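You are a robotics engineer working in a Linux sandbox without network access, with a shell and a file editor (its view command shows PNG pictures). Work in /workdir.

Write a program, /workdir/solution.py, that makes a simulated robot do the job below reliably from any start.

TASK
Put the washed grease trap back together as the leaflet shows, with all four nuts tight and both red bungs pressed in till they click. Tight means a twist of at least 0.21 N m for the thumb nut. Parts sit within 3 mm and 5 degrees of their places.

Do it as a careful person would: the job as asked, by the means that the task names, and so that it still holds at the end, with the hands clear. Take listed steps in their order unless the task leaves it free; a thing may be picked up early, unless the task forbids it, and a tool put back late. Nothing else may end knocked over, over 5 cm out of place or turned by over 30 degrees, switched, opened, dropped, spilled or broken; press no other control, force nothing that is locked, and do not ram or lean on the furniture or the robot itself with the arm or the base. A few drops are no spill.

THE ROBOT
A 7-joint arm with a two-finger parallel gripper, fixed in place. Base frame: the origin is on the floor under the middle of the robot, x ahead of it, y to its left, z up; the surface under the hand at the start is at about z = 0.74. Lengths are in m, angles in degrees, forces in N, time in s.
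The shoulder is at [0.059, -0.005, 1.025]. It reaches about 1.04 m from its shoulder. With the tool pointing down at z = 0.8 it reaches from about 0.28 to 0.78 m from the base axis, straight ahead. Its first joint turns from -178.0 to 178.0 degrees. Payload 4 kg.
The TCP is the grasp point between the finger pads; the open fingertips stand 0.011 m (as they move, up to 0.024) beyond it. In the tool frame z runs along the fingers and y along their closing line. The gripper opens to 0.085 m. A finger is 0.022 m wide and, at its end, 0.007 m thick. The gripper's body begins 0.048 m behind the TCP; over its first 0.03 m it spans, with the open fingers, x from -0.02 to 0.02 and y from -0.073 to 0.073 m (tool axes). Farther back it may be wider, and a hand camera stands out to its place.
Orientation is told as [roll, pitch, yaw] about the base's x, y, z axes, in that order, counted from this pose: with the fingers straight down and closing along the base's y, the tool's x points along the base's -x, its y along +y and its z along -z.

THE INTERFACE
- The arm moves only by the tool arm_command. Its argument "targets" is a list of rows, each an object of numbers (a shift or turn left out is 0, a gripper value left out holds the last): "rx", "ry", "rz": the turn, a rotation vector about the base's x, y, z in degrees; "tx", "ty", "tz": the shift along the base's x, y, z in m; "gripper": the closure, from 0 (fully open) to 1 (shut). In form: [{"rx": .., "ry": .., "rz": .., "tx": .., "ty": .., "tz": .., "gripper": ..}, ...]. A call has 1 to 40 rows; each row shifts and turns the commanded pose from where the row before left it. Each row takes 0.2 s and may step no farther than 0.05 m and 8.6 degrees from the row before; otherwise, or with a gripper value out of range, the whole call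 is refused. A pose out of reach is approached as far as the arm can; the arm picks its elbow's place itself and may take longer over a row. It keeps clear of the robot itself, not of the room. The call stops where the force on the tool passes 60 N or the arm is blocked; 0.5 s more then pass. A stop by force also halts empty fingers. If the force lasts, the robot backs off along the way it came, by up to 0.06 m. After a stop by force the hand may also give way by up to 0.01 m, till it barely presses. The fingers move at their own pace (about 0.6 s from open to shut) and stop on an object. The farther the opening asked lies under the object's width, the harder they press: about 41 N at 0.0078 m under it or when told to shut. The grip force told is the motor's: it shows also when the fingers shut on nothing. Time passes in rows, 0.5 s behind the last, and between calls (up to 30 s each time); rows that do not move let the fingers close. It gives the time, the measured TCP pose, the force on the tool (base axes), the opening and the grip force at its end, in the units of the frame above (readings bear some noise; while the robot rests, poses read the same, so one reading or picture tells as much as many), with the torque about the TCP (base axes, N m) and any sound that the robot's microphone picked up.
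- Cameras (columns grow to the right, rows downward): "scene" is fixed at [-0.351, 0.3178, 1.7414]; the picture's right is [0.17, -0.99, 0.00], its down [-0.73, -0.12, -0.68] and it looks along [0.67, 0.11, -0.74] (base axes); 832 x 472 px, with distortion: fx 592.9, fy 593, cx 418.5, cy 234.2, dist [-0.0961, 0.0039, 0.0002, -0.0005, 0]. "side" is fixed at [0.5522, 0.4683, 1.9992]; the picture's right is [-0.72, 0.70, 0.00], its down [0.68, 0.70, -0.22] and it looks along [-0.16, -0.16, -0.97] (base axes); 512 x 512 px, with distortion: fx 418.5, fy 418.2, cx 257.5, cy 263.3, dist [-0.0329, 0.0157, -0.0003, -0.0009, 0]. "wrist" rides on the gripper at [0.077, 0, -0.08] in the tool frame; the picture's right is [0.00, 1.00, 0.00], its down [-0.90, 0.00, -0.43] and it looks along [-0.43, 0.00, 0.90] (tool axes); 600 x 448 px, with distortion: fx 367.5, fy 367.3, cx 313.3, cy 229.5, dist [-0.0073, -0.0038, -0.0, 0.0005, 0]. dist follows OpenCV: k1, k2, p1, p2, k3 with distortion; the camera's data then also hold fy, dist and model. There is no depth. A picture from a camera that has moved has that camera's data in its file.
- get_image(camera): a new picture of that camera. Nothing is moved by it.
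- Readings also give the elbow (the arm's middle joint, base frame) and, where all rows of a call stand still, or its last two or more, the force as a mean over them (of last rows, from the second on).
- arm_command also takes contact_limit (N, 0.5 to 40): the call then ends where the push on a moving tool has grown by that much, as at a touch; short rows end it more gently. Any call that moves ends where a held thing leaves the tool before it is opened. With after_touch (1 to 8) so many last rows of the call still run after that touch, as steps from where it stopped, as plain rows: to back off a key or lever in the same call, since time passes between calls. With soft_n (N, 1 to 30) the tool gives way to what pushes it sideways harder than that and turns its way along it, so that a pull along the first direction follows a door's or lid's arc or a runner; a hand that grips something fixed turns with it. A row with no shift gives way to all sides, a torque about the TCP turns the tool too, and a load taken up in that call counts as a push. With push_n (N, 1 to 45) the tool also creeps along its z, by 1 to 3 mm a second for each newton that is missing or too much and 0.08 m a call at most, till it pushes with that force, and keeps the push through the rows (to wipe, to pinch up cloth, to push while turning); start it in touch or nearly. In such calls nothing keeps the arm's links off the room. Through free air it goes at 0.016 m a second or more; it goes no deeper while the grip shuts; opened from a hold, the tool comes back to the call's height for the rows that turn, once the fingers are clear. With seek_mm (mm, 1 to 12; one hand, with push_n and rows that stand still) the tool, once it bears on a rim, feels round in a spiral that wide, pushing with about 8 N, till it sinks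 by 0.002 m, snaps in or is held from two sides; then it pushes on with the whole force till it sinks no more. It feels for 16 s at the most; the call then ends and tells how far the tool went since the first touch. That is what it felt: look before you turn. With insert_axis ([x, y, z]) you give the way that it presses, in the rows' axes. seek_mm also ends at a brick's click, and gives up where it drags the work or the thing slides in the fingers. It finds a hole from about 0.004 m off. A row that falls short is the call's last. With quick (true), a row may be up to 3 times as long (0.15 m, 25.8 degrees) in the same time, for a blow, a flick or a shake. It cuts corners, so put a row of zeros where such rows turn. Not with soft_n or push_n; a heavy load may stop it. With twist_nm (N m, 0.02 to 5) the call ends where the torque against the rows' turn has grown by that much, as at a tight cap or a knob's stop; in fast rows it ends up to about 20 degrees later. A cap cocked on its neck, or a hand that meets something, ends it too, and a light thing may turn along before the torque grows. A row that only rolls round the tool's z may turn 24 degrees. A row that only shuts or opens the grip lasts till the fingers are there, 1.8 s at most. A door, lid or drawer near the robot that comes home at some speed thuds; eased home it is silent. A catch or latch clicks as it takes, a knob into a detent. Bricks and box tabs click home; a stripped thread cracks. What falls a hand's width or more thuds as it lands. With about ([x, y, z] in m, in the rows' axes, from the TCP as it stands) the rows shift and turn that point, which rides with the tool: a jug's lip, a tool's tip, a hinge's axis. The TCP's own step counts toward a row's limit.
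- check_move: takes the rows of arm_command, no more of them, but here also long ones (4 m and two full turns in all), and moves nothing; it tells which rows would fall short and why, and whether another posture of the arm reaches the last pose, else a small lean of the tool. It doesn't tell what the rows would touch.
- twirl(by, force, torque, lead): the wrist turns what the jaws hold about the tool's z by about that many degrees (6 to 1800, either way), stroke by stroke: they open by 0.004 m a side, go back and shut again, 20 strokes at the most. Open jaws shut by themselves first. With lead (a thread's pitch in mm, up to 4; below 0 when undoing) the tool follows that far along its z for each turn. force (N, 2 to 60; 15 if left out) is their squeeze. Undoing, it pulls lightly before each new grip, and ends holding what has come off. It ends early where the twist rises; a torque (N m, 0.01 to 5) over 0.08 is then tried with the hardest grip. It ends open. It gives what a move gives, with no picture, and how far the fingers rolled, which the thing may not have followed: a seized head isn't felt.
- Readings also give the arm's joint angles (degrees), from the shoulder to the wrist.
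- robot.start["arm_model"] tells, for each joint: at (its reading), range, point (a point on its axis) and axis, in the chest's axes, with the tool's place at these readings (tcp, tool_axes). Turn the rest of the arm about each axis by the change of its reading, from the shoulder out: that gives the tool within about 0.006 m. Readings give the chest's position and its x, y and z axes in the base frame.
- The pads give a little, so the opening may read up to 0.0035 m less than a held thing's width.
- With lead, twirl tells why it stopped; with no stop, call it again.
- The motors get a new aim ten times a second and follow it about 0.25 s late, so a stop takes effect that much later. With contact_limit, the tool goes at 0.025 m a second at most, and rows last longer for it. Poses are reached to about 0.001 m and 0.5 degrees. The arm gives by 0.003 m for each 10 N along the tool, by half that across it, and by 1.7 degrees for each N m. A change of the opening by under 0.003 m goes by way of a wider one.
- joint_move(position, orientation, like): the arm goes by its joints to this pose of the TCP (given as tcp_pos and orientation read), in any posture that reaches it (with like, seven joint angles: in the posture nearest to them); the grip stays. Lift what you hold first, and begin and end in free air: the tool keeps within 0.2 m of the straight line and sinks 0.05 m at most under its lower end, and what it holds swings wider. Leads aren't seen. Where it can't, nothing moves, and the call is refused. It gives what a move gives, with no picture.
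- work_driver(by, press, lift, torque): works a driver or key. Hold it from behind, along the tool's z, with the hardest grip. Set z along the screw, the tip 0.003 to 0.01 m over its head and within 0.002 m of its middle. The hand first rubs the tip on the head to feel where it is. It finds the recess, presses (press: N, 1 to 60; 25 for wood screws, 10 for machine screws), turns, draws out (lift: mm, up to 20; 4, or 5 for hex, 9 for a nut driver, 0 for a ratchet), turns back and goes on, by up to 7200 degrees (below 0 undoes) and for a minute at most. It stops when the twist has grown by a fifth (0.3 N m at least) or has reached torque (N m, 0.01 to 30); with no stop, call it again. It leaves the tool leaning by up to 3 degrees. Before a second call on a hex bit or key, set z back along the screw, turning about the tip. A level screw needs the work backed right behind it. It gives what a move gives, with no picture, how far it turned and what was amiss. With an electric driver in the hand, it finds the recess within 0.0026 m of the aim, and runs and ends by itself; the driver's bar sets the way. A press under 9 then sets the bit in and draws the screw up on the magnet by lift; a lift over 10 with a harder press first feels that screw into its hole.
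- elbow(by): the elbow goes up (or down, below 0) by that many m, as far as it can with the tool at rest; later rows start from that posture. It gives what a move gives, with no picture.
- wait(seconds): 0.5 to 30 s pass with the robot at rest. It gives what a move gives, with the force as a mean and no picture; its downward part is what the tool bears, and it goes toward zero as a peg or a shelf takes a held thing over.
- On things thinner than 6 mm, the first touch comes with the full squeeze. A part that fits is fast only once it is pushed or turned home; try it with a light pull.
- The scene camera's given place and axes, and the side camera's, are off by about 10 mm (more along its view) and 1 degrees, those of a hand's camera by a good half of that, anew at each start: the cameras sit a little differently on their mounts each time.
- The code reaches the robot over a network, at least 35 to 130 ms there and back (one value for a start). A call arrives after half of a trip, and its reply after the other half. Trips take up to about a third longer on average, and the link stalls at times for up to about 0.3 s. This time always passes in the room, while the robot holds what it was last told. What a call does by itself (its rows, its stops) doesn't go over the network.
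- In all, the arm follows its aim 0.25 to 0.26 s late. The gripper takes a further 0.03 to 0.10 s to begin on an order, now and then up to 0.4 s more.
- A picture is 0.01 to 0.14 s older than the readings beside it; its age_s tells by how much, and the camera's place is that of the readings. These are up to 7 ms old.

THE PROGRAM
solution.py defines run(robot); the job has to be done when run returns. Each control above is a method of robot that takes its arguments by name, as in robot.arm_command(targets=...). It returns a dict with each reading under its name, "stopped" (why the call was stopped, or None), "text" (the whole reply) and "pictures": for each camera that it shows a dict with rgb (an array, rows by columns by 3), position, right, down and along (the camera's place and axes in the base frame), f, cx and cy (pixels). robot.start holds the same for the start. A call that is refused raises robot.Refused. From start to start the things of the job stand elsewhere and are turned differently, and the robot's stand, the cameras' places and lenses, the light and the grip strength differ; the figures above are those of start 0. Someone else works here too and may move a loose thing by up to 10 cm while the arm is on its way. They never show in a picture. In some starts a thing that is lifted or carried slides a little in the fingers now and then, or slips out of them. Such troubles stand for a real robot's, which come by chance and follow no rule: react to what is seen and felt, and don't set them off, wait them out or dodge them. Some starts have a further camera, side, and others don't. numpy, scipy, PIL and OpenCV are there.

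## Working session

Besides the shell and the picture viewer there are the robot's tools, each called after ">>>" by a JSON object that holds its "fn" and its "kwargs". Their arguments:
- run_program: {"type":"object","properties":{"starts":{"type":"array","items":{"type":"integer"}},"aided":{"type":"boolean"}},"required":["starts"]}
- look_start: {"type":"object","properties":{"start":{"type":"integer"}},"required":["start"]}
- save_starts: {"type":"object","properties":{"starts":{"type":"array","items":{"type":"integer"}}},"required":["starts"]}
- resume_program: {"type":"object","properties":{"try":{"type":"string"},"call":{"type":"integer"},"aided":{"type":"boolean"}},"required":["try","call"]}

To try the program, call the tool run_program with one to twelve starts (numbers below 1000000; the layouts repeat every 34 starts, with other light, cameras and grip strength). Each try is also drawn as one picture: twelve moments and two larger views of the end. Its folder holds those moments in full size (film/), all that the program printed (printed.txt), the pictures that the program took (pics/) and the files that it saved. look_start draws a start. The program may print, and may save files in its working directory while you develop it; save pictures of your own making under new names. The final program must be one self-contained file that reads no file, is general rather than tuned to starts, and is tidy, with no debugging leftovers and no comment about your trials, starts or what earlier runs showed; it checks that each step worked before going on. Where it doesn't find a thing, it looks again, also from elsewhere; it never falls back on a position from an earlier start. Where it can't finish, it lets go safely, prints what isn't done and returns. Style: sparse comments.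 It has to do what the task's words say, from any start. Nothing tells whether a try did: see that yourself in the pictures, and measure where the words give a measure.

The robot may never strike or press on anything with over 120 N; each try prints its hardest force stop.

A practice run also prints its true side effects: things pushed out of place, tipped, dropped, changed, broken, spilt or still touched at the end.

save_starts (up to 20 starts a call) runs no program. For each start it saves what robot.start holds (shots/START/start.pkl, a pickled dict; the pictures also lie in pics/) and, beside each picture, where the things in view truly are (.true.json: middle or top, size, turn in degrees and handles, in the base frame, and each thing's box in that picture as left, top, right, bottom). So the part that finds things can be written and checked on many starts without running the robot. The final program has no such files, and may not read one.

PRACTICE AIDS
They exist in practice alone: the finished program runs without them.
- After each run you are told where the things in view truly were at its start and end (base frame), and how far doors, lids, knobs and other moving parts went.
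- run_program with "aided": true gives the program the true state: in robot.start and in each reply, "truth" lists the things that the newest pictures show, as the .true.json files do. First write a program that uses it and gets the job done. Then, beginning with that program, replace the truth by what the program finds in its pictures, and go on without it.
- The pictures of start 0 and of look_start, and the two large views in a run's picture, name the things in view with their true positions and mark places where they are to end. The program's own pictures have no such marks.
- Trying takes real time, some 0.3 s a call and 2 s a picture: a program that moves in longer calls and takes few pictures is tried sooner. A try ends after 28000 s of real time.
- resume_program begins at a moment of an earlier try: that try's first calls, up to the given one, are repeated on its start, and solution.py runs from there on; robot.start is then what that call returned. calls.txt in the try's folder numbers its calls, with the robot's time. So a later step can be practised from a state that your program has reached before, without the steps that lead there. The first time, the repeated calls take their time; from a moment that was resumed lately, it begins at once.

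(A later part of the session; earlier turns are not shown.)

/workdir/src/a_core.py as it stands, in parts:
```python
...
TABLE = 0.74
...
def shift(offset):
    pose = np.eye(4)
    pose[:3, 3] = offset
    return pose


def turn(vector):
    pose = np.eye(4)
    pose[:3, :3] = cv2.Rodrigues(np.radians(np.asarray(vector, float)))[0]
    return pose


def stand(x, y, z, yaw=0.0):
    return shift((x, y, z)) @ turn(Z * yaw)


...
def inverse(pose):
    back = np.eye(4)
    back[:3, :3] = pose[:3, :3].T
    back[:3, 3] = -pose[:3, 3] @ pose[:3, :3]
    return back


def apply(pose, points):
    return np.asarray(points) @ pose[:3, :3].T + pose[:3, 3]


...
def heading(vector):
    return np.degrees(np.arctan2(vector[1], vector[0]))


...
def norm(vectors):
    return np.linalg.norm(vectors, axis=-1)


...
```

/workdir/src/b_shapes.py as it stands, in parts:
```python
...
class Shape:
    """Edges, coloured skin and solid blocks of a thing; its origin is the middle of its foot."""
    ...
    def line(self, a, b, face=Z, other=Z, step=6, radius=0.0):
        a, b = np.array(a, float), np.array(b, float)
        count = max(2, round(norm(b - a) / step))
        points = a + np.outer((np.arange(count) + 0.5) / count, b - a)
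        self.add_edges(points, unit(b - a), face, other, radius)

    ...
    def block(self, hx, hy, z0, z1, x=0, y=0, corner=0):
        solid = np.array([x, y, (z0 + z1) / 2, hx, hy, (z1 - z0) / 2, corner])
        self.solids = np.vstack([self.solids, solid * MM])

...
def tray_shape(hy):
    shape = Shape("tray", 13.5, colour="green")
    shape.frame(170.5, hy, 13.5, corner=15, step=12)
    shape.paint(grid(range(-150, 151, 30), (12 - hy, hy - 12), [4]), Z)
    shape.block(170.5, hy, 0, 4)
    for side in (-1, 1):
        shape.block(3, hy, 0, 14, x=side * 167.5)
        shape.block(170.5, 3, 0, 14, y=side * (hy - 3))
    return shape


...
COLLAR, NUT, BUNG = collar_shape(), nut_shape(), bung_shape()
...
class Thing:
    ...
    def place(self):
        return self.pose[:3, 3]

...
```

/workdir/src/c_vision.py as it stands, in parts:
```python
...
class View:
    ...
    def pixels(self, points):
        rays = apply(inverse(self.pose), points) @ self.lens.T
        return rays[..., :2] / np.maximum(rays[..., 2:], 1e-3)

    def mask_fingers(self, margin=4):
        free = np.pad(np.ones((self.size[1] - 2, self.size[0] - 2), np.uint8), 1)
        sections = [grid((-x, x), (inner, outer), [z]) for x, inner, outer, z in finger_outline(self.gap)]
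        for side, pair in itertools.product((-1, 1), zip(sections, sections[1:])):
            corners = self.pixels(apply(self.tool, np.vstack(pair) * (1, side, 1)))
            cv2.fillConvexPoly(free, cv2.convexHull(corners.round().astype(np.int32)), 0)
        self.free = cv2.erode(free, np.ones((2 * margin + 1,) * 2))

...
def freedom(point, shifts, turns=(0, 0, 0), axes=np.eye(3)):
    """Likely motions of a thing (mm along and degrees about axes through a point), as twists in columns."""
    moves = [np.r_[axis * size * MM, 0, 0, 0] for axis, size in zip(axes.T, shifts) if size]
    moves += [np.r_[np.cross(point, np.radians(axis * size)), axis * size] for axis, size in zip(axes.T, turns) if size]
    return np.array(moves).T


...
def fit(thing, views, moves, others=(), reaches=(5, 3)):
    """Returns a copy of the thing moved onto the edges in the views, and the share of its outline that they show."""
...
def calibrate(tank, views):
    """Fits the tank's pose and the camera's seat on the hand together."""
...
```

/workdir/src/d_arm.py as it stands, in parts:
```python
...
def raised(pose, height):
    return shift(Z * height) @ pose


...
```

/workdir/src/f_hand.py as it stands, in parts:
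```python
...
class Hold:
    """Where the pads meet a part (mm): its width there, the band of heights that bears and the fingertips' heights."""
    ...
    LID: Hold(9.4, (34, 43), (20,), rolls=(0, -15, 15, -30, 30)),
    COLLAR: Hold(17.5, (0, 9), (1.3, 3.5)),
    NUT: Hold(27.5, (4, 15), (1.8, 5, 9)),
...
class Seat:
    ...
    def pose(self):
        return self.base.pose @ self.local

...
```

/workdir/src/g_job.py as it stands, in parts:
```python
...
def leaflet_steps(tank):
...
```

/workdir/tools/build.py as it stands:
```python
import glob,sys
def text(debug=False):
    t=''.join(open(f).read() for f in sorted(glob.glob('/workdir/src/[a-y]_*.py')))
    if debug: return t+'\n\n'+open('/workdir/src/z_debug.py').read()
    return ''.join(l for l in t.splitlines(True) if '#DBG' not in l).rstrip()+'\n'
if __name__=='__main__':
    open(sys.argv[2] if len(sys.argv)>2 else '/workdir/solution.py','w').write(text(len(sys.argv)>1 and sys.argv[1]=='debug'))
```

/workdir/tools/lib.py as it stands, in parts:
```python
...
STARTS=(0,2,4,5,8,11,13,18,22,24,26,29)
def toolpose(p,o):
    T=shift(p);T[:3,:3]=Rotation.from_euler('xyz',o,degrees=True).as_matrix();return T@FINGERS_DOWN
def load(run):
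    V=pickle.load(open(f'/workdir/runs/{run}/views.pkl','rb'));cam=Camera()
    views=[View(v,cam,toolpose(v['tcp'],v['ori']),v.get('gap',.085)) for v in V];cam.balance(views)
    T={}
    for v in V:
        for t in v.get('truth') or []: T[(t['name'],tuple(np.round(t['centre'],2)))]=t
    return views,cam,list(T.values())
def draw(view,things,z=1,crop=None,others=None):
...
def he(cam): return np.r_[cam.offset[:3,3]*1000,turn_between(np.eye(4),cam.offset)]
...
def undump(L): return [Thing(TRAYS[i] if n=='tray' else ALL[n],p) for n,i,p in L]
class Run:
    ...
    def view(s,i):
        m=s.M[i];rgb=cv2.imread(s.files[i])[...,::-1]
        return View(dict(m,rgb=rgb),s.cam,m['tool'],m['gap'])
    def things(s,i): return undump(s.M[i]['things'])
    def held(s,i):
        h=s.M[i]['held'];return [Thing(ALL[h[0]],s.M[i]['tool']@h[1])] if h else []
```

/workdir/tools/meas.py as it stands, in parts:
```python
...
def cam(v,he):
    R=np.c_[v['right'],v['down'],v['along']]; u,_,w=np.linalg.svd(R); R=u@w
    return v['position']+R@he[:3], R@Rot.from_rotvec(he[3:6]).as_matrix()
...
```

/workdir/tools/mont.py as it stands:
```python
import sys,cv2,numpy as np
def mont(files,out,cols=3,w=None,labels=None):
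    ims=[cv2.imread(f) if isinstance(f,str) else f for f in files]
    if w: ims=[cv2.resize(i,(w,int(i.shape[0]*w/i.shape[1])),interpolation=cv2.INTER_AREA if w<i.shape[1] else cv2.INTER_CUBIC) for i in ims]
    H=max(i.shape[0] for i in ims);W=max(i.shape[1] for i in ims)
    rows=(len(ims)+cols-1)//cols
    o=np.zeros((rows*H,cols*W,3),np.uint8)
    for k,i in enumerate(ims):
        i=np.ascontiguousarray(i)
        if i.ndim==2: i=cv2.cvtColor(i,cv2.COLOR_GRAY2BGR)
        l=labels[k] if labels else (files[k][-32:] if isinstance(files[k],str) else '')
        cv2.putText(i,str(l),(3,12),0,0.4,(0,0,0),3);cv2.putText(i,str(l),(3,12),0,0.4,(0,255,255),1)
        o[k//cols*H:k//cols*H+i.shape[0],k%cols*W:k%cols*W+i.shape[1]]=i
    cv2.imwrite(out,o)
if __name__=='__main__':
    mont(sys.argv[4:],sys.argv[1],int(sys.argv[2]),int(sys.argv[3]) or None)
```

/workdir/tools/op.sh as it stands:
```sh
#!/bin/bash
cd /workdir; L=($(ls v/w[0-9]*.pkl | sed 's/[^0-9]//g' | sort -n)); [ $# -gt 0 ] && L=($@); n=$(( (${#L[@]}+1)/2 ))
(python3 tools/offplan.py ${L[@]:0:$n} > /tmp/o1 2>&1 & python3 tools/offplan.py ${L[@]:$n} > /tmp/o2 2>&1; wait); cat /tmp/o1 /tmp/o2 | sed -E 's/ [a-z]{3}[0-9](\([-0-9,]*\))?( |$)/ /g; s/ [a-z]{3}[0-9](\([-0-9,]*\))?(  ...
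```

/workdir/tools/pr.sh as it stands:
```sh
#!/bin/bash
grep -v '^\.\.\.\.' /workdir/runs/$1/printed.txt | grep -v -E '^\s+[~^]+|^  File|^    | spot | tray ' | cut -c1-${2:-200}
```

View /workdir/v/a.png

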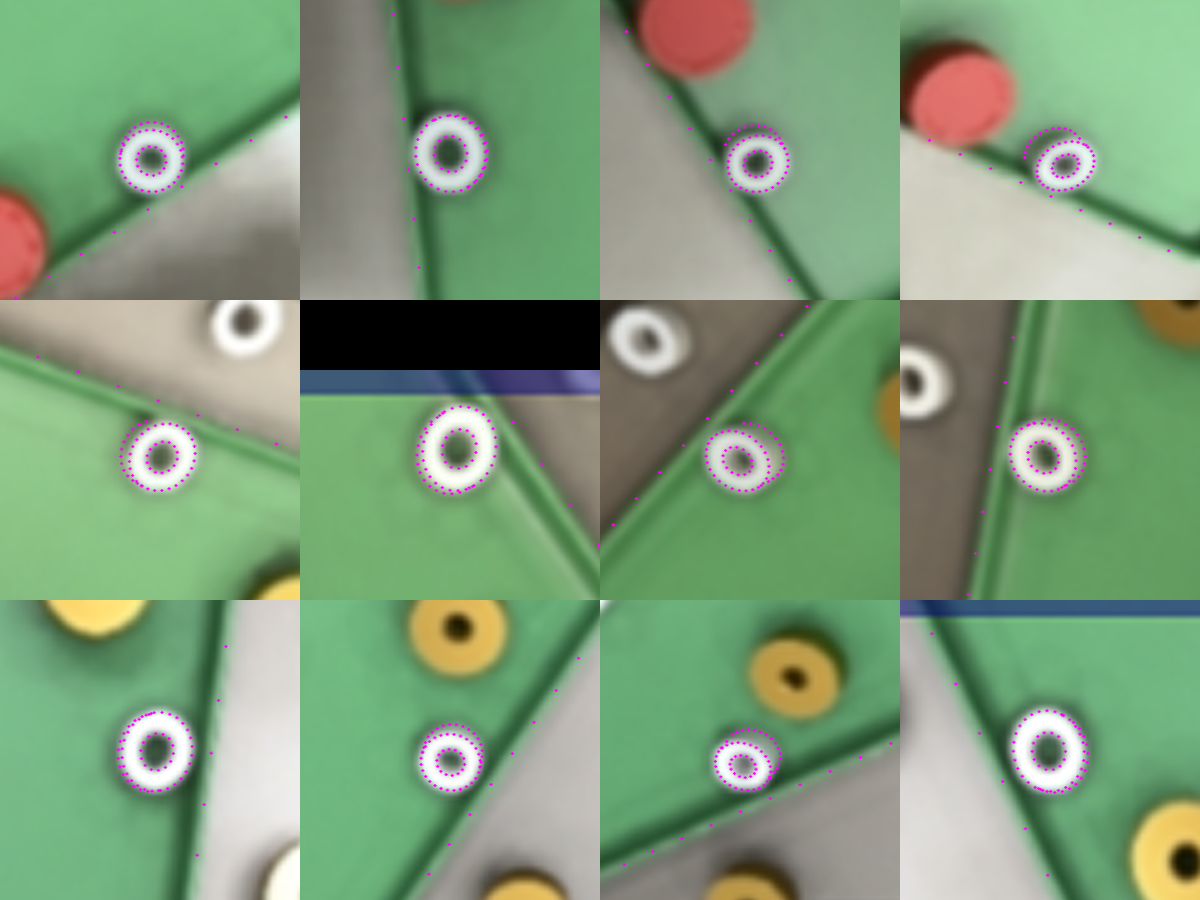

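```bash
cd /workdir && python3 - <<'E'
p='/workdir/src/b_shapes.py';s=open(p).read()
s=s.replace("shape.block(3, hy, 0, 14, x=side * 167.5)","shape.block(1.5, hy, 0, 14, x=side * 169)").replace("shape.block(170.5, 3, 0, 14, y=side * (hy - 3))","shape.block(170.5, 1.5, 0, 14, y=side * (hy - 1.5))")
open(p,'w').write(s)
p='/workdir/src/f_hand.py';s=open(p).read()
s=s.replace("COLLAR: Hold(17.5, (0, 9), (1.3, 3.5)),","COLLAR: Hold(17.5, (0, 9), (1.3, 3.5), slides=(0, -6.5, 6.5)),")
open(p,'w').write(s)
E
tools/op.sh 5 11 13 24 29 0; python3 tools/build.py debug
```

```text
5: ora12(-24,20) col2 col29(-24,-6) nut12(-8) nut26(-32) none t22 [731 106  21 148]
11: ora3(-8) col3 col13(8,-6) nut14 nut24 none t20 [726  99  22 170]
13: ora20(-48) blu14 col2 col12(-24,6) nut25(-32) nut15 nut32(-32) bun10(-16) t13 [731 100  17 172]
24: ora6(-24) col5(-16) col23(-6) col30(-24,-6) nut16(-32) nut22(-16) nut10(8) t23 [731 108  21 169]
29: sta17(-24) blu14(-8) col8(-24) col14(16,6) col20(8,6) col26(-24,-6) nut22(-32) nut16(-8) nut27(-24) t25 [731 109  16 170]
0: ora3 col4(6) nut7 nut10 nut10(8) nut24(32) t24 [731 107  24 165]
```

>>> {"fn": "run_program", "kwargs": {"starts": [1], "aided": true}}

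```text
start 1: the program ran to its end; ended at 400 s after 237 calls; force stops 0; side effects: trap collar2 is still touched; picture: runs/015_start1/film.png
truly, at the start (base frame, m): grease trap tank middle [0.562, 0.001, 0.808], turned 67.0 degrees; strainer basket middle [0.415, -0.298, 0.794], turned -4.0 degrees; slotted black baffle middle [0.545, -0.303, 0.795], turned -4.0 degrees; blue weir baffle middle [0.498, -0.3, 0.795], turned -4.0 degrees; orange outlet baffle middle [0.593, -0.306, 0.795], turned -4.0 degrees; enzyme cartridge middle [0.473, -0.535, 0.784], turned 94.0 degrees; white standpipe middle [0.415, -0.43, 0.777], turned 71.0 degrees; grey trap bell middle [0.322, -0.321, 0.777], turned -60.0 degrees; grease trap lid middle [0.619, 0.363, 0.777], turned -166.0 degrees; nylon collar middle [0.379, -0.064, 0.748], turned -38.0 degrees; nylon collar middle [0.307, -0.113, 0.748], turned 52.0 degrees; nylon collar middle [0.332, 0.08, 0.748], turned 165.0 degrees; nylon collar middle [0.372, -0.014, 0.748], turned -127.0 degrees; thumb nut middle [0.271, -0.042, 0.747], turned 150.0 degrees; thumb nut middle [0.325, 0.038, 0.751], turned 13.0 degrees; thumb nut middle [0.282, 0.22, 0.747], turned -47.0 degrees
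truly, at the end (base frame, m): grease trap tank middle [0.562, 0.001, 0.808], turned 67.0 degrees; strainer basket middle [0.528, -0.082, 0.797], turned 67.0 degrees; slotted black baffle middle [0.543, -0.041, 0.798], turned 67.0 degrees; blue weir baffle middle [0.564, 0.005, 0.798], turned 67.0 degrees; orange outlet baffle middle [0.581, 0.047, 0.798], turned 67.0 degrees; enzyme cartridge middle [0.554, -0.019, 0.791], turned 51.0 degrees; white standpipe middle [0.597, 0.083, 0.78], turned 8.0 degrees; grey trap bell middle [0.597, 0.083, 0.812], turned 57.0 degrees; grease trap lid middle [0.562, 0.001, 0.878], turned -113.0 degrees; nylon collar middle [0.379, -0.064, 0.748], turned -38.0 degrees; nylon collar middle [0.307, -0.113, 0.748], turned 52.0 degrees; nylon collar middle [0.56, -0.151, 0.881], turned 132.0 degrees; nylon collar middle [0.372, -0.014, 0.748], turned -127.0 degrees; thumb nut middle [0.271, -0.042, 0.747], turned 150.0 degrees; thumb nut middle [0.325, 0.038, 0.751], turned 14.0 degrees; thumb nut middle [0.282, 0.22, 0.747], turned -47.0 degrees
....................................................................................................................................................................................................................................................................................................................................................................................................................................................................................................................................................................................................................................................................................................................................................................................................................................................................................................................................................................................................................................................................................................................................................................................................................................................................................................................................................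....................................................................................................................................................................................................................................................................................................................................................................................................................................................................................................................................................................................................................................................................................................................................................................................................................................................................................................................................................................................................................................................................................................................................................................................................
237 v64 400s END left 10 real 402 cpu 21.6
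```

```bash
cd /workdir && tools/pr.sh 015_start1 200 | sed -n '/orange baffle/,$p' | grep -v -E ' track | refine ' | head -150
```

```text
86 v29 170s ===== orange baffle
86 v29 170s chosen 2.51 [0.000 0.077 0.000 0.000] 22 True [0.592 -0.307 0.745]
94 v33 182s grip 3.8 [0.287 0.000 101] [0.042 -0.043 100] 0.772 <err 0.2 -0.3 -0.0 t1>
97 v34 190s in hand [0.463 0.069 -0.359] [-0.114 0.177 -0.112] 0.772 0.659 0.643 <err -0.5 0.3 -0.2 t0>
100 v34 195s caught at 65.3 [-0.7 -1 -0.7] <err 0.3 0.3 0.3 t1>
106 v34 202s pecked in [0.783 1.84 0.000] [-0.000 0.000 -0.000]
107 v34 205s caught at 10.2 [-1 -2.1 -0.1] <err 0.4 0.5 0.2 t0>
113 v34 212s pecked in [0.783 1.84 0.000] [0.000 0.000 -0.000]
114 v34 213s seated [-1.8 -4.45 -0.124] [-1.36 -2.08 5.6] <err -0.5 0.2 -0.1 t0>
117 v35 217s CHECK orange baffle [-1.28 -1.93 0.194] 0.347 0.682 <err 0.8 1.4 0.0 t0>
117 v35 217s ===== blue baffle
117 v35 217s chosen 12.8 [0.000 0.089 0.000 0.000] 22 True [0.498 -0.301 0.746]
125 v39 228s grip 4.1 [-0.316 -0.000 114] [-0.595 0.171 114] 0.707 <err -0.5 0.0 0.0 t0>
128 v40 235s in hand [0.406 0.057 -0.257] [0.067 0.406 0.023] 0.707 0.678 0.734 <err 0.1 -0.0 0.1 t0>
131 v40 243s seated [0.381 -0.344 -0.201] [-0.84 -0.28 3.54] <err -0.2 -0.0 -0.2 t0>
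134 v41 247s CHECK blue baffle [0.2 -0.373 0.032] 0.091 0.707 <err -0.6 0.2 0.0 t0>
134 v41 247s ===== black baffle
134 v41 247s chosen 6.85 [0.000 0.077 -0.040 0.000] 22 True [0.545 -0.303 0.745]
143 v45 259s grip 4.1 [-39.8 -0.000 101] [-39.2 0.321 101] 0.592 <err 0.5 -1.3 -0.0 t0>
146 v46 266s in hand [-1.68 -0.189 -0.55] [0.076 -0.728 0.123] 0.592 0.678 0.74 <err 1.4 -0.6 0.1 t0>
149 v46 274s seated [0.467 0.787 0.155] [0.2 -0.6 0.1] <err 1.0 -0.0 0.1 t0>
152 v47 277s CHECK black baffle [0.243 0.568 -0.055] 0.289 0.53 <err 0.5 -0.7 0.0 t0>
152 v47 277s ===== basket
152 v47 277s chosen 1.34 [0.000 0.080 0.000 0.000] 23.8 True [0.412 -0.296 0.745]
161 v51 288s grip 5.7 [0.302 0.000 104] [0.785 0.563 103] 0.799 <err 0.0 1.2 0.1 t0>
164 v52 295s in hand [0.282 0.148 0.082] [-0.055 -0.070 0.011] 0.799 0.676 0.763 <err -1.2 0.6 0.4 t1>
167 v52 304s seated [0.243 -0.088 0.297] [-3.31 -0.15 2.11] <err -1.2 0.1 0.4 t0>
170 v53 307s CHECK basket [-0.404 -0.295 -0.229] 0.133 0.633 <err -1.3 0.1 0.1 t0>
170 v53 307s ===== lid
170 v53 307s chosen 0.368 [0.000 0.020 0.000 0.000] 27.4 True [0.62 0.363 0.757]
178 v57 319s grip 9.7 [-0.516 0.000 44.3] [-0.677 0.322 44.2] 0.737 <err -0.4 -0.1 0.9 t1>
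181 v58 326s in hand [-0.337 -0.172 -0.46] [0.116 -0.203 0.065] 0.737 0.629 0.74 <err 0.2 -0.9 1.1 t0>
181 v58 326s SLID <err -0.0 -1.1 1.6 t0>
184 v58 331s seated [0.108 -0.32 1.22] [-0.6 0.7 -3.2] <err -0.2 -0.7 1.8 t0>
187 v59 334s CHECK lid [0.658 -0.081 0.575] 0.111 0.734 <err -0.3 -0.5 0.5 t0>
187 v59 334s ===== collar
187 v59 334s chosen 4.76 [8 0.001 -0.007 0.000] 35.5 True [0.332 0.080 0.745]
195 v63 346s grip 17.1 [-4.88 0.000 27.8] [-5.38 -0.027 28.1] 0.579 <err -0.9 -1.2 -0.5 t0>
198 v64 353s in hand [-0.219 0.238 0.424] [-0.027 -0.489 0.000] 0.579 0.661 0.709 <err -1.3 -0.2 0.0 t1>
198 v64 353s mark [-0.476 0.313 0.000] 0.518
201 v64 358s caught at 15.4 [0.2 0.000 1] <err -1.4 -0.8 -0.1 t1>
237 v64 400s EXC Traceback (most recent call last):
<run_path>.Failed: it does not go in

237 v64 400s END left 10 real 402 cpu 21.6
```

```bash
cd /workdir && tools/pr.sh 015_start1 200 | sed -n '/CHECK lid/,$p' | head -12; awk '$1>=192' runs/015_start1/trace.txt | cut -c1-150 | sed 's/T\[.*\] g/g/' | awk 'NR<12 || /contact/' | head -32; cat > /tmp/t4.py <<'E'
import sys;sys.path.insert(0,'/workdir/tools')
from lib import *
r=Run('015');ims=[]
for i in (61,62,63,64):
    v=r.view(i);T=r.things(i);H=r.held(i)
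    c=H or [min([t for t in T if t.shape is COLLAR],key=lambda t:norm(t.place-v.tool[:3,3]))]
    ims.append(draw(v,c,crop=400))
st=leaflet_steps(T[0])[8];print(st.pose[:3,3])
ims.append(draw(v,[Thing(STUD,raised(st.pose,TABLE-st.pose[2,3]))],crop=400));ims.append(cv2.resize(draw(v,T+H),(400,300)))
mont(ims,'v/a.png',3)
E
rm -f v/a.png; python3 /tmp/t4.py
```

```text
187 v59 334s CHECK lid [0.658 -0.081 0.575] 0.111 0.734 <err -0.3 -0.5 0.5 t0>
187 v59 334s track [0.538 -0.252] 0.754 0.712 0.525
187 v59 334s ===== collar
187 v59 334s chosen 4.76 [8 0.001 -0.007 0.000] 35.5 True [0.332 0.080 0.745]
189 v60 340s refine collar [-0.592 -0.833 -0.64] 0.000 0.825 <err -0.3 -0.8 0.5 t0>
191 v61 342s refine collar [0.098 -0.123 0.000] 0.000 0.662 <err -0.2 -0.9 0.5 t0>
193 v62 345s refine collar [0.002 -0.171 0.000] 0.000 0.698 <err -0.2 -1.1 0.5 t0>
195 v63 346s grip 17.1 [-4.88 0.000 27.8] [-5.38 -0.027 28.1] 0.579 <err -0.9 -1.2 -0.5 t0>
198 v64 353s in hand [-0.219 0.238 0.424] [-0.027 -0.489 0.000] 0.579 0.661 0.709 <err -1.3 -0.2 0.0 t1>
198 v64 353s track [0.118 0.295] 0.488 0.594 0.561
198 v64 353s mark [-0.476 0.313 0.000] 0.518
201 v64 358s caught at 15.4 [0.2 0.000 1] <err -1.4 -0.8 -0.1 t1>
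192 344.9 n3 {'contact_limit': 4} p[0.3363, 0.0861, 0.7707] miss[ 0.3 -0.3  0.1] [ 0.  -0.1 -0. ] F[ 0.13 -0.07 -0.07] g35.9/0 j
194 346.1 n1  p[0.3365, 0.0861, 0.7709] miss[ 0.3 -0.1  0.3] [0.4 0.3 0. ] F[ 0.   -0.3   0.29] g17.1/27 j[  1  37 -29 129  43  32
196 347.9 n5  p[0.3364, 0.0863, 0.8209] miss[0.2 0.1 0.3] [0.  0.4 0. ] F[ 0.  -0.6  0.4] g17.1/27 j[ -5  30 -36 126  34  41   3]  
197 352.9 n22  p[0.5314, -0.1643, 0.9284] miss[-1.4  0.8  0.5] [-0.1  0.2  0. ] F[ 0.   -0.53 -0.03] g17.1/27 j[-32  39 -28  79  2
199 355.7 n4 {'contact_limit': 4} p[0.5642, -0.1489, 0.9092] miss[ 0.2  0.4 -0.7] [-0.   0.2 -0. ] F[-0.02  0.    0.03] g17.1/26 
200 356.9 n3 {'contact_limit': 4} p[0.5641, -0.1491, 0.9074] miss[0.1 0.2 0.5] [-0.1  0.2  0. ] F[ 0.08 -0.16 -0.48] g17.1/26 j
201 358.1 n3 {'contact_limit': 4} p[0.5643, -0.1489, 0.9023] miss[ 0.3  0.4 18.4] [-0.   0.2 -0. ] F[0.2 0.  1. ] g17.1/27 j[-27
202 359.3 n3  p[0.5647, -0.1487, 0.905] miss[ 0.2 -0.5  0.2] [ 0.2 -0.2 -0. ] F[ 0.  -0.5 -0.2] g17.1/27 j[-28  43 -27  74  23  7
203 360.4 n2 {'contact_limit': 4} p[0.5645, -0.1488, 0.9025] miss[ 0.  -0.6  4.2] [ 0.3 -0.2 -0. ] F[-1.5  0.1  1.5] g17.1/27 j[-
204 361.7 n3  p[0.5636, -0.1494, 0.9053] miss[ 0.3 -1.1  0.5] [ 0.2 -0.2 -0. ] F[ 1.6 -0.8  0. ] g17.1/27 j[-28  43 -26  74  23  
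205 362.8 n2 {'contact_limit': 4} p[0.5637, -0.1493, 0.9018] miss[ 0.4 -1.   3.5] [ 0.3 -0.2 -0. ] F[-0.6  1.  -0.9] g17.1/27 j[-28 
207 365.1 n2 {'contact_limit': 4} p[0.5633, -0.1501, 0.9022] miss[ 0.5 -0.7  3.9] [ 0.3 -0.2 -0. ] F[-0.3 -0.8  1.1] g17.1/27 j[-2
209 367.5 n2 {'contact_limit': 4} p[0.5645, -0.1512, 0.9032] miss[ 0.9 -0.8  4.9] [ 0.3 -0.2 -0. ] F[-0.2  0.5  0.3] g17.1/27 j
211 369.9 n2 {'contact_limit': 4} p[0.5661, -0.1513, 0.903] miss[ 1.4 -1.1  4.7] [ 0.3 -0.2 -0. ] F[0.7 0.6 1.3] g17.1/27 j[-28  44
213 372.2 n2 {'contact_limit': 4} p[0.5671, -0.1505, 0.9031] miss[ 1.9 -1.4  4.8] [ 0.3 -0.2 -0. ] F[0.4 0.1 0.2] g17.1/27 j[-28 
215 374.5 n2 {'contact_limit': 4} p[0.5668, -0.1486, 0.9029] miss[ 1.8 -1.6  4.6] [ 0.3 -0.2 -0. ] F[-0.4  0.1 -0.3] g17.1/27 j[-
217 376.8 n2 {'contact_limit': 4} p[0.5654, -0.1486, 0.9029] miss[ 1.7 -1.7  4.6] [ 0.3 -0.2 -0. ] F[-0.9 -0.1  1.2] g17.1/27 j[-
219 379.2 n2 {'contact_limit': 4} p[0.5636, -0.1489, 0.9012] miss[ 1.  -1.6  2.9] [ 0.3 -0.2 -0. ] F[-0.1  0.2 -0.2] g17.1/26 j[-2
221 381.6 n2 {'contact_limit': 4} p[0.5627, -0.1497, 0.9013] miss[ 0.9 -1.4  3. ] [ 0.3 -0.2 -0. ] F[-0.8  0.5 -0.3] g17.1/27 j[-28
223 384.0 n2 {'contact_limit': 4} p[0.5623, -0.1502, 0.9022] miss[ 0.7 -0.7  3.9] [ 0.3 -0.2 -0. ] F[0.2 1.  0.2] g17.1/27 j[-28 
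225 386.3 n2 {'contact_limit': 4} p[0.5627, -0.152, 0.9029] miss[ 0.6 -1.3  4.6] [ 0.3 -0.2 -0. ] F[0.8 0.4 1.1] g17.1/27 j[-28  4
227 388.6 n2 {'contact_limit': 4} p[0.5641, -0.1521, 0.9029] miss[ 1.  -0.6  4.6] [ 0.3 -0.2 -0. ] F[-0.1  0.5  1.2] g17.1/26 j[-2
229 391.0 n2 {'contact_limit': 4} p[0.5653, -0.152, 0.9027] miss[ 1.  -0.4  4.4] [ 0.3 -0.2 -0. ] F[ 0.2  0.2 -0.6] g17.1/26 j[-
231 393.3 n2 {'contact_limit': 4} p[0.5664, -0.1513, 0.9027] miss[ 0.9 -0.1  4.4] [ 0.3 -0.2 -0. ] F[-0.7 -0.4 -0.1] g17.1/27 j[-2
233 395.7 n2 {'contact_limit': 4} p[0.5671, -0.1506, 0.9027] miss[ 0.9 -0.4  4.4] [ 0.3 -0.2 -0. ] F[0.3 0.3 0.8] g17.1/27 j[-27  4
235 398.0 n2 {'contact_limit': 4} p[0.5672, -0.1492, 0.9028] miss[ 0.8 -0.2  4.5] [ 0.3 -0.2 -0. ] F[-0.4  0.5  0. ] g17.1/27 j[-
237 400.3 n2 {'contact_limit': 4} p[0.5668, -0.1482, 0.9028] miss[ 0.9 -0.4  4.5] [ 0.3 -0.2 -0. ] F[-0.5  1.3  1.1] g17.1/27 j[-
[ 0.556 -0.153  0.86 ]
```

View /workdir/v/a.png

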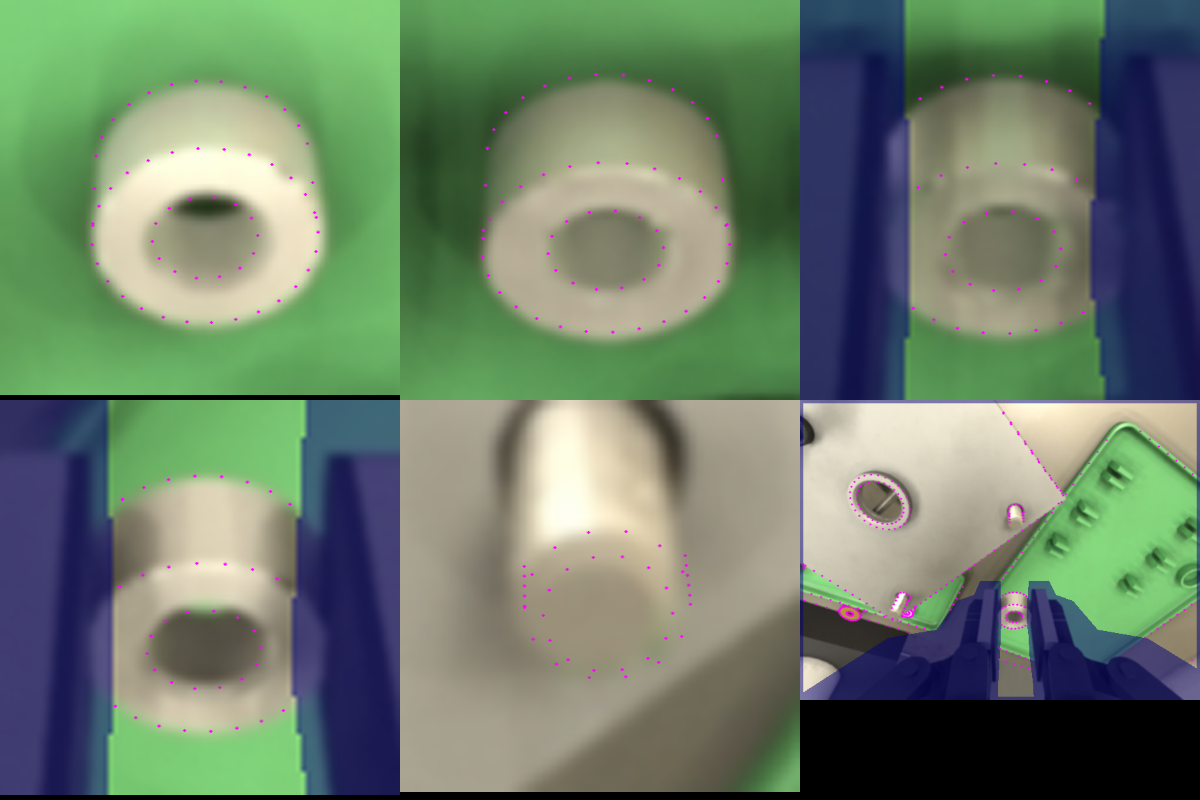

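```bash
cd /workdir && cat > /tmp/t5.py <<'E'
import sys;sys.path.insert(0,'/workdir/tools')
from lib import *
r=Run('015');P=[]
for c,t,p,o,g,tr in r.L['hist']:
    if p is None or c<194: continue
    T=toolpose(p,o);cc=min([x for x in tr if 'collar' in x['name']],key=lambda x:norm(np.array(x['centre'])-p))
    P.append(apply(inverse(T),cc['centre'])*1000)
P=np.array(P);print(P[:3],P[3:].mean(0),P[3:].std(0));print('mine',apply(r.M[64]['held'][1],Z*.0045)*1000)
print(he(r.cam),np.load('v/he1.npy'))
for i in (10,11,30,50,59,64):
    t=r.things(i)[0];print(i,t.place*1000,heading(t.pose[:,0]))
T=toolpose([.5626,-.1487,.9025],o);print('stud by touch',apply(T,P[3:].mean(0)/1000)*1000,'by fit',apply(stand(562.18,1.06,0,66.9),(-143.5,-55.2,0)))
V=[r.view(i) for i in range(54)];tank=r.things(11)[0]
for sel in (range(11),[i for i in range(54) if not r.M[i]['held']]):
    r.cam.offset=np.eye(4);calibrate(tank,V[:11]);t,s=calibrate(tank,[V[i] for i in sel]);print(he(r.cam),t.place*1000,heading(t.pose[:,0]),s)
E
python3 /tmp/t5.py; cat tools/meas.py | head -40
```

```text
[[-4.035  0.189 22.644]
 [-3.998  0.337 22.688]
 [-4.233  0.391 23.202]] [-4.339 -0.042 22.826] [0.313 0.309 0.333]
mine [-5.478  0.    23.347]
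[-3.42  -2.051 -1.426 -0.679  0.354 -0.216] [-0.004 -0.003 -0.002 -0.014  0.008 -0.005  0.     0.     0.     0.   ]
10 [560.557   0.706 740.   ] 65.62416444123366
11 [562.553   1.041 740.   ] 66.85399318124423
30 [562.021   0.356 740.   ] 66.99306703514571
50 [561.07    0.928 740.   ] 66.93626657541289
59 [561.691   0.519 740.   ] 66.98761726105631
64 [561.691   0.519 740.   ] 66.98761726105631
stud by touch [ 556.091 -151.879  880.423] by fit [ 556.654 -152.591    0.   ]
[-3.46  -2.193 -1.317 -0.696  0.36  -0.212] [562.578   1.043 740.48 ] 66.84096386981176 0.7319449362163069
[-3.754 -2.751 -1.789 -0.787  0.401 -0.237] [562.322   1.057 741.033] 66.92190471689429 0.7418426315432091
import numpy as np,cv2,pickle,sys
from scipy.spatial.transform import Rotation as Rot
from scipy.optimize import least_squares
from scipy.ndimage import map_coordinates
sys.path.insert(0,'/workdir/tools');from mont import mont
def cam(v,he):
    R=np.c_[v['right'],v['down'],v['along']]; u,_,w=np.linalg.svd(R); R=u@w
    return v['position']+R@he[:3], R@Rot.from_rotvec(he[3:6]).as_matrix()
def proj(v,he,P):
    c,R=cam(v,he); q=(P-c)@R; x,y=q[:,0]/q[:,2],q[:,1]/q[:,2]
    k1,k2,p1,p2,k3=v['dist']; 
    df,dx,dy,dk=he[6:10] if len(he)>6 else (0,0,0,0)
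    r=x*x+y*y; g=1+r*(k1+dk+r*k2)
    return np.c_[(v['f']+df)*(x*g+2*p1*x*y+p2*(r+2*x*x))+v['cx']+dx,(v['fy']+df)*(y*g+p1*(r+2*y*y)+2*p2*x*y)+v['cy']+dy]
def seg(a,b,n=20,m=0.06):
    a,b=np.array(a,float),np.array(b,float);t=np.linspace(m,1-m,n)[:,None]
    return a+t*(b-a),np.tile((b-a)/np.linalg.norm(b-a),(n,1))
def circ(x,y,z,r,n=32,a0=0,a1=2*np.pi):
    t=a0+(np.arange(n)+.5)*(a1-a0)/n
    return np.c_[x+r*np.cos(t),y+r*np.sin(t),z+0*t],np.c_[-np.sin(t),np.cos(t),0*t]
def rect(a,b,z,n=20,m=.06): return [seg((a,-b,z),(a,b,z),n,m),seg((a,b,z),(-a,b,z),n,m),seg((-a,b,z),(-a,-b,z),n,m),seg((-a,-b,z),(a,-b,z),n,m)]
def rod(a,b,r,c,n=6,m=.1):
    a,b=np.array(a,float),np.array(b,float);s=np.cross(b-a,c-a);s/=np.linalg.norm(s)
    return [seg(a+s*r,b+s*r,n,m),seg(b-s*r,a-s*r,n,m)]
FM=np.zeros((448,600),np.uint8)
cv2.fillPoly(FM,[np.array([(155,300),(198,300),(198,365),(155,448),(0,448),(0,420),(70,395),(100,335)]),np.array([(447,300),(492,300),(545,335),(600,400),(600,448),(495,448),(447,365)])],1)
def solve(V,model,d0,free,he,freehe=0,ks=(8,5,3,2,2),out=None,zoom=None):
    d=dict(d0);he=np.array(he,float)
    def world(d,v,he):
        R=Rot.from_euler('xyz',[d.get('rx',0),d.get('ry',0),d.get('yaw',0)]).as_matrix();t=np.array([d['x'],d['y'],d['z']])
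        L=model(d,(cam(v,he)[0]-t)@R)
        return np.vstack([l[0] for l in L])@R.T+t,np.vstack([l[1] for l in L])@R.T,np.concatenate([np.full(len(l[0]),l[2] if len(l)>2 else True) for l in L])
    for k in ks:
        M=[]
        for v in V:
            P,T,vis=world(d,v,he);u=proj(v,he,P);t=proj(v,he,P+T*1e-4)-u;t/=np.linalg.norm(t,axis=1)[:,None];n=np.c_[-t[:,1],t[:,0]]
            s=np.arange(-k-1,k+1.01,.25);im=v['rgb'].astype(np.float32)
            pr=0
            for o in (-1,0,1):
                q=u[:,None]+n[:,None]*s[None,:,None]+t[:,None]*o
```

```bash
cd /workdir && cat > /tmp/t6.py <<'E'
import sys;sys.path.insert(0,'/workdir/tools')
from lib import *
ims=[]
F=Shape('f')
for s in (-1,1):
    for x in (-11,11):
        F.line((x,s*42.5,-20),(x,s*42.5,11),0*Z,0*Z,1.5);F.line((x,s*42.5,11),(x,s*50,11),0*Z,0*Z,1.5)
    F.line((-11,s*42.5,11),(11,s*42.5,11),0*Z,0*Z,1.5)
for s in (0,4,13,24):
    views,cam,_=load(f'011_start{s}');T=undump(pickle.load(open(f'v/w{s}.pkl','rb')));calibrate(T[0],views)
    v=views[0];print(s,(inverse(v.tool)@v.given)[:3,3],(inverse(v.tool)@v.given)[:3,2],v.lens[0],he(cam))
    v.rgb=255*(np.mean([w.rgb for w in views],0)/255)**.55;v.free[:]=1
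    im=draw(v,[Thing(F,v.tool)],4)
    for y in (-1,1):
        u=(v.pixels(apply(v.tool,(0,y*.047,.002)))*4).astype(int);ims.append(im[u[1]-200:u[1]+180,u[0]-180:u[0]+180])
mont(ims,'v/a.png',4)
E
rm -f v/a.png; python3 /tmp/t6.py
```

```text
0 [ 0.077 -0.    -0.081] [-0.43   0.001  0.903] [367.5   0.  313.3] [ 1.106  2.767  2.327 -0.21   0.567  0.017]
4 [ 0.077 -0.    -0.081] [-0.431  0.001  0.902] [367.5   0.  313.3] [ 6.865  4.56   2.335 -0.048 -0.188  0.854]
13 [ 0.077  0.    -0.081] [-0.431 -0.001  0.902] [367.5   0.  313.3] [-1.836 -0.713  7.154 -0.059  0.516 -0.014]
24 [ 0.077 -0.    -0.081] [-0.43   0.     0.903] [367.5   0.  313.3] [-4.875 -0.013  3.527  0.139 -0.213  0.512]
```

View /workdir/v/a.png

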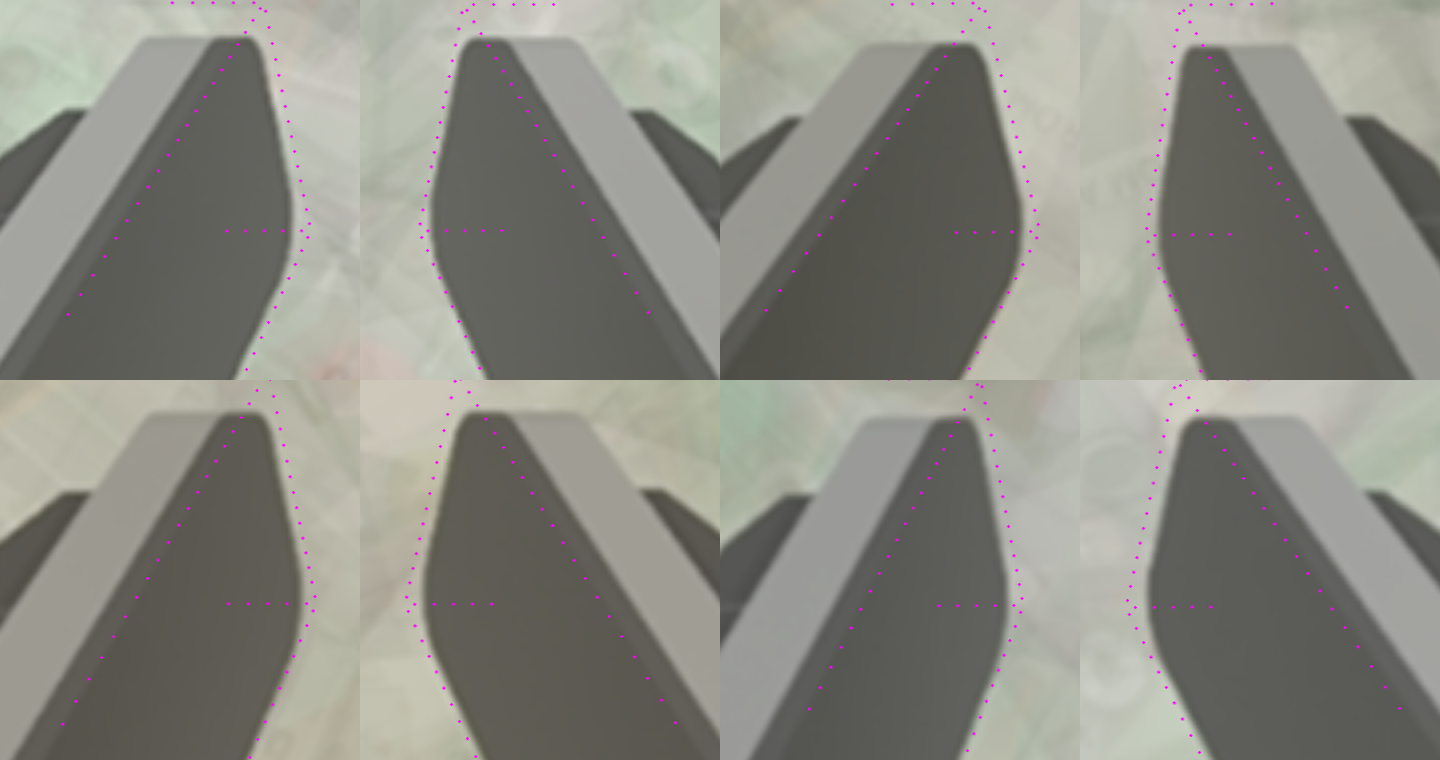

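```bash
cd /workdir && cat > /tmp/t7.py <<'E'
import sys;sys.path.insert(0,'/workdir/tools')
from lib import *
LN=[((9.4,44,9.2),(9.4,48,9.2),Z),((-6,43.3,11),(7,43.3,11),Y),((11,43.9,-15),(11,43.9,6),Y),((11,49.3,3),(11,49.3,7),Y),((-11,43.3,-15),(-11,43.3,5),Y)]
def meas(views):
    v=views[0];v.rgb=np.mean([w.rgb for w in views],0);v.free[:]=1;o=[]
    for a,b,d in LN:
        for s in (-1,1):
            m=np.array([1,s,1]);F=Shape('f');F.line(a*m,b*m,0*Z,0*Z,.4)
            t,sc=fit(Thing(F,v.tool),[v],freedom(v.tool[:3,3],d*2,axes=v.tool[:3,:3]),(),(4,3,3));o.append((inverse(v.tool)@t.pose)[:3,3]@(d*m)*1000)
    o=np.array(o).reshape(-1,2);return np.r_[o.mean(1),(o[:,1]-o[:,0])/2]
np.set_printoptions(precision=2);A=[]
for s in STARTS:
    views,cam,_=load(f'011_start{s}');T=undump(pickle.load(open(f'v/w{s}.pkl','rb')))
    for v in views: v.mask_fingers(25)
    t,_=calibrate(T[0],views);A.append(meas(views));print(s,A[-1],t.place[2]*1000)
print(np.mean(A,0),np.std(A,0))
r=Run('015');print('s1',meas([r.view(i) for i in range(11)]))
h=np.load('v/he1.npy');r.cam.offset=shift(h[:3])@turn(np.degrees(h[3:6]));print('he1',meas([r.view(i) for i in range(11)]))
E
python3 /tmp/t7.py
```

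```text
0 [-0.12 -0.15  0.42  0.11 -0.46  0.06 -0.33 -0.33 -0.32 -0.35] 740.2172758010698
2 [ 0.02 -0.06  0.59  0.11 -0.28  0.12 -0.    0.09  0.04  0.08] 739.7304658585701
4 [-1.1   0.    0.04 -0.38 -0.74 -0.12 -0.07  0.02  0.06 -0.03] 740.8817030324308
5 [-0.43 -0.33  0.07 -0.38 -0.7  -0.07 -0.06 -0.05 -0.06 -0.06] 739.9404814417155
8 [-1.09 -0.09 -0.04 -0.49 -0.79  0.05 -0.02 -0.   -0.   -0.01] 740.3996545065859
11 [ 0.21 -0.23  0.55  0.15 -0.35 -0.02 -0.36 -0.37 -0.39 -0.4 ] 739.9603194853205
13 [-0.72 -0.01  0.26 -0.14 -0.58  0.12  0.08  0.16  0.12  0.16] 740.0975192398881
18 [-0.88  0.09  0.28 -0.15 -0.58 -0.13 -0.05 -0.02 -0.01 -0.04] 740.7321137434342
22 [-0.13 -0.09  0.48  0.09 -0.4  -0.03  0.28  0.34  0.3   0.31] 740.5033060721283
24 [-0.6   0.17  0.46  0.1  -0.4   0.06  0.13  0.11  0.04  0.12] 740.6773041228374
26 [-0.8   0.13  0.28 -0.18 -0.53 -0.01 -0.15 -0.1  -0.11 -0.11] 740.5561582940542
29 [-0.55 -0.05  0.3  -0.06 -0.57  0.09 -0.17 -0.14 -0.22 -0.12] 740.15454286657
[-0.52 -0.05  0.31 -0.1  -0.53  0.01 -0.06 -0.03 -0.05 -0.04] [0.41 0.14 0.19 0.21 0.15 0.08 0.17 0.19 0.18 0.19]
s1 [-1.35  0.07 -0.03 -0.5  -0.73  0.03  0.2   0.17  0.22  0.17]
he1 [-0.6   0.2   0.52  0.04 -0.33  0.07 -0.18 -0.2  -0.16 -0.19]
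```

```bash
cd /workdir && awk '$1>=96 && $1<=116' runs/015_start1/trace.txt | sed "s/ j\[.*\]//; s/{'contact_limit': 4}/CL/; s/the force on.*/STOP/" | cut -c1-150; tools/pr.sh 015_start1 | grep track
```

```text
96 189.7 n27  p[0.5813, 0.0483, 0.9699] miss[-0.3  0.9 -0.2] [ 0.1  0.1 -0.1] F[ 0.28  0.02 -0.68] T[0.04, 0.01, 0.01] g3.8/23  
98 191.2 n3 CL p[0.5814, 0.0485, 0.9638] miss[-0.1 -0.1 -0.3] [ 0.1  0.1 -0. ] F[ 0.28  0.14 -0.83] T[0.02, 0.01, -0.01] g3.8/23  
99 192.4 n3 CL p[0.5818, 0.0483, 0.9612] miss[ 0.3 -0.3  0.1] [ 0.1  0.1 -0. ] F[-0.17 -0.27 -0.5 ] T[0.0, 0.02, 0.02] g3.8/23  
100 195.3 n6 CL p[0.581, 0.0486, 0.9134] miss[-0.5  0.  68.3] [-0.2  0.  -0. ] F[-0.7 -1.  -0.7] T[-0.11, 0.05, 0.04] g3.8/24  stopped in row 2: STOP
101 196.5 n3  p[0.581, 0.0488, 0.9168] miss[ 1.1 -0.5  0.9] [-0.4 -0.2 -0. ] F[ 0.7 -2.8 -0.8] T[-0.16, -0.05, 0.02] g3.8/24  
102 197.6 n2 CL p[0.5806, 0.0489, 0.9119] miss[ 0.7 -0.4  2.5] [-0.3 -0.3 -0. ] F[ 2.  -2.9  0.9] T[-0.16, 0.0, 0.02] g3.8/23  
103 198.8 n3  p[0.5827, 0.0479, 0.9166] miss[-0.5  0.   0.7] [-0.2  0.  -0. ] F[-1.5 -0.8  0.5] T[-0.06, 0.08, 0.02] g3.8/23  
104 199.9 n2 CL p[0.5827, 0.0479, 0.9167] miss[-0.5  0.   7.3] [-0.3  0.1 -0. ] F[-0.9  0.  -0.4] T[-0.03, 0.02, -0.03] g3.8/23  stopped in row 2: STO
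105 201.1 n3  p[0.5816, 0.0491, 0.9159] miss[-0.7 -1.3  0. ] [-0.6  0.1 -0. ] F[ 0.3 -2.7  1.6] T[-0.2, 0.07, 0.02] g3.8/23  
106 202.2 n2 CL p[0.5816, 0.049, 0.9105] miss[-0.7 -1.4  1.1] [-0.7  0.2 -0. ] F[-1.3 -2.4  1.8] T[-0.19, 0.13, 0.04] g3.8/23  
107 205.3 n5 CL p[0.5812, 0.048, 0.8583] miss[-1.1 -2.4 13.2] [-0.4  0.1 -0. ] F[-1.  -2.1 -0.1] T[-0.07, 0.02, 0.04] g3.8/24  stopped in row 3: STOP
108 206.5 n3  p[0.5805, 0.0483, 0.8601] miss[-0.2 -2.8 -0.7] [-0.6 -0.1 -0.1] F[ 1.4 -4.2 -3.2] T[-0.1, -0.04, 0.03] g3.8/23  
109 207.6 n2 CL p[0.5805, 0.0482, 0.86] miss[-0.2 -2.9  5.7] [-0.6 -0.1 -0. ] F[-1.2 -0.8  0.1] T[-0.02, -0.02, 0.02] g3.8/23  stopped in row 2: STOP
110 208.8 n3  p[0.5826, 0.0472, 0.8615] miss[-1.4 -2.5  0.7] [-0.5  0.1 -0. ] F[-2.8  0.1  1.5] T[-0.01, 0.1, -0.01] g3.8/23  
111 209.8 n2 CL p[0.5826, 0.0472, 0.862] miss[-1.4 -2.5  7.7] [-0.4  0.1 -0. ] F[-0.7  0.   0.6] T[-0.01, 0.04, 0.0] g3.8/23  stopped in row 2: STOP
112 211.1 n3  p[0.5821, 0.0477, 0.8611] miss[-1.  -4.6  0.3] [-0.6  0.2 -0.1] F[-0.6 -2.5  0.8] T[-0.09, 0.0, 0.05] g3.8/23  
113 212.1 n2 CL p[0.5815, 0.0479, 0.8554] miss[-1.6 -4.4  1.1] [-0.6  0.2 -0. ] F[ 0.  -2.9  0.7] T[0.01, 0.04, 0.04] g3.8/23  
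114 213.4 n3 CL p[0.5813, 0.0478, 0.848] miss[-1.8 -4.5  2.9] [-0.5  0.1 -0. ] F[-1.36 -2.08  5.6 ] T[-0.03, 0.02, -0.03] g3.8/23  stopped in row 3: S
115 214.5 n1  p[0.5813, 0.0478, 0.848] miss[0. 0. 0.] [0.  0.1 0. ] F[ 0.17 -0.08  0.27] T[0.01, 0.0, -0.02] g10.8/0  
116 216.9 n9  p[0.5818, 0.0476, 0.9699] miss[ 0.5 -0.2 -0.1] [ 0.  0. -0.] F[-0.33 -0.11  0.33] T[-0.01, 0.0, 0.01] g10.8/0  
37 v16 85s track [-0.833 -0.5] 1.03 0.601 0.576
46 v17 100s track [-0.095 1] 1.04 0.645 0.597
57 v22 122s track [-0.437 -1.69] 1.93 0.682 0.51
66 v23 137s track [-0.247 -0.211] 0.373 0.692 0.691
77 v28 156s track [0.347 0.377] 0.716 0.647 0.533
86 v29 170s track [0.37 -0.010] 0.65 0.664 0.571
97 v34 190s track [-0.156 1.16] 1.29 0.787 0.497
117 v35 217s track [0.16 -0.13] 0.29 0.781 0.759
128 v40 235s track [0.123 0.019] 0.163 0.799 0.794
134 v41 247s track [0.174 -0.091] 0.274 0.774 0.746
146 v46 266s track [-0.435 -0.298] 0.542 0.649 0.65
152 v47 277s track [-0.794 -0.587] 0.993 0.661 0.609
164 v52 295s track [0.62 -0.409] 0.879 0.78 0.538
170 v53 307s track [0.097 0.558] 0.669 0.777 0.709
187 v59 334s track [0.538 -0.252] 0.754 0.712 0.525
198 v64 353s track [0.118 0.295] 0.488 0.594 0.561
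```

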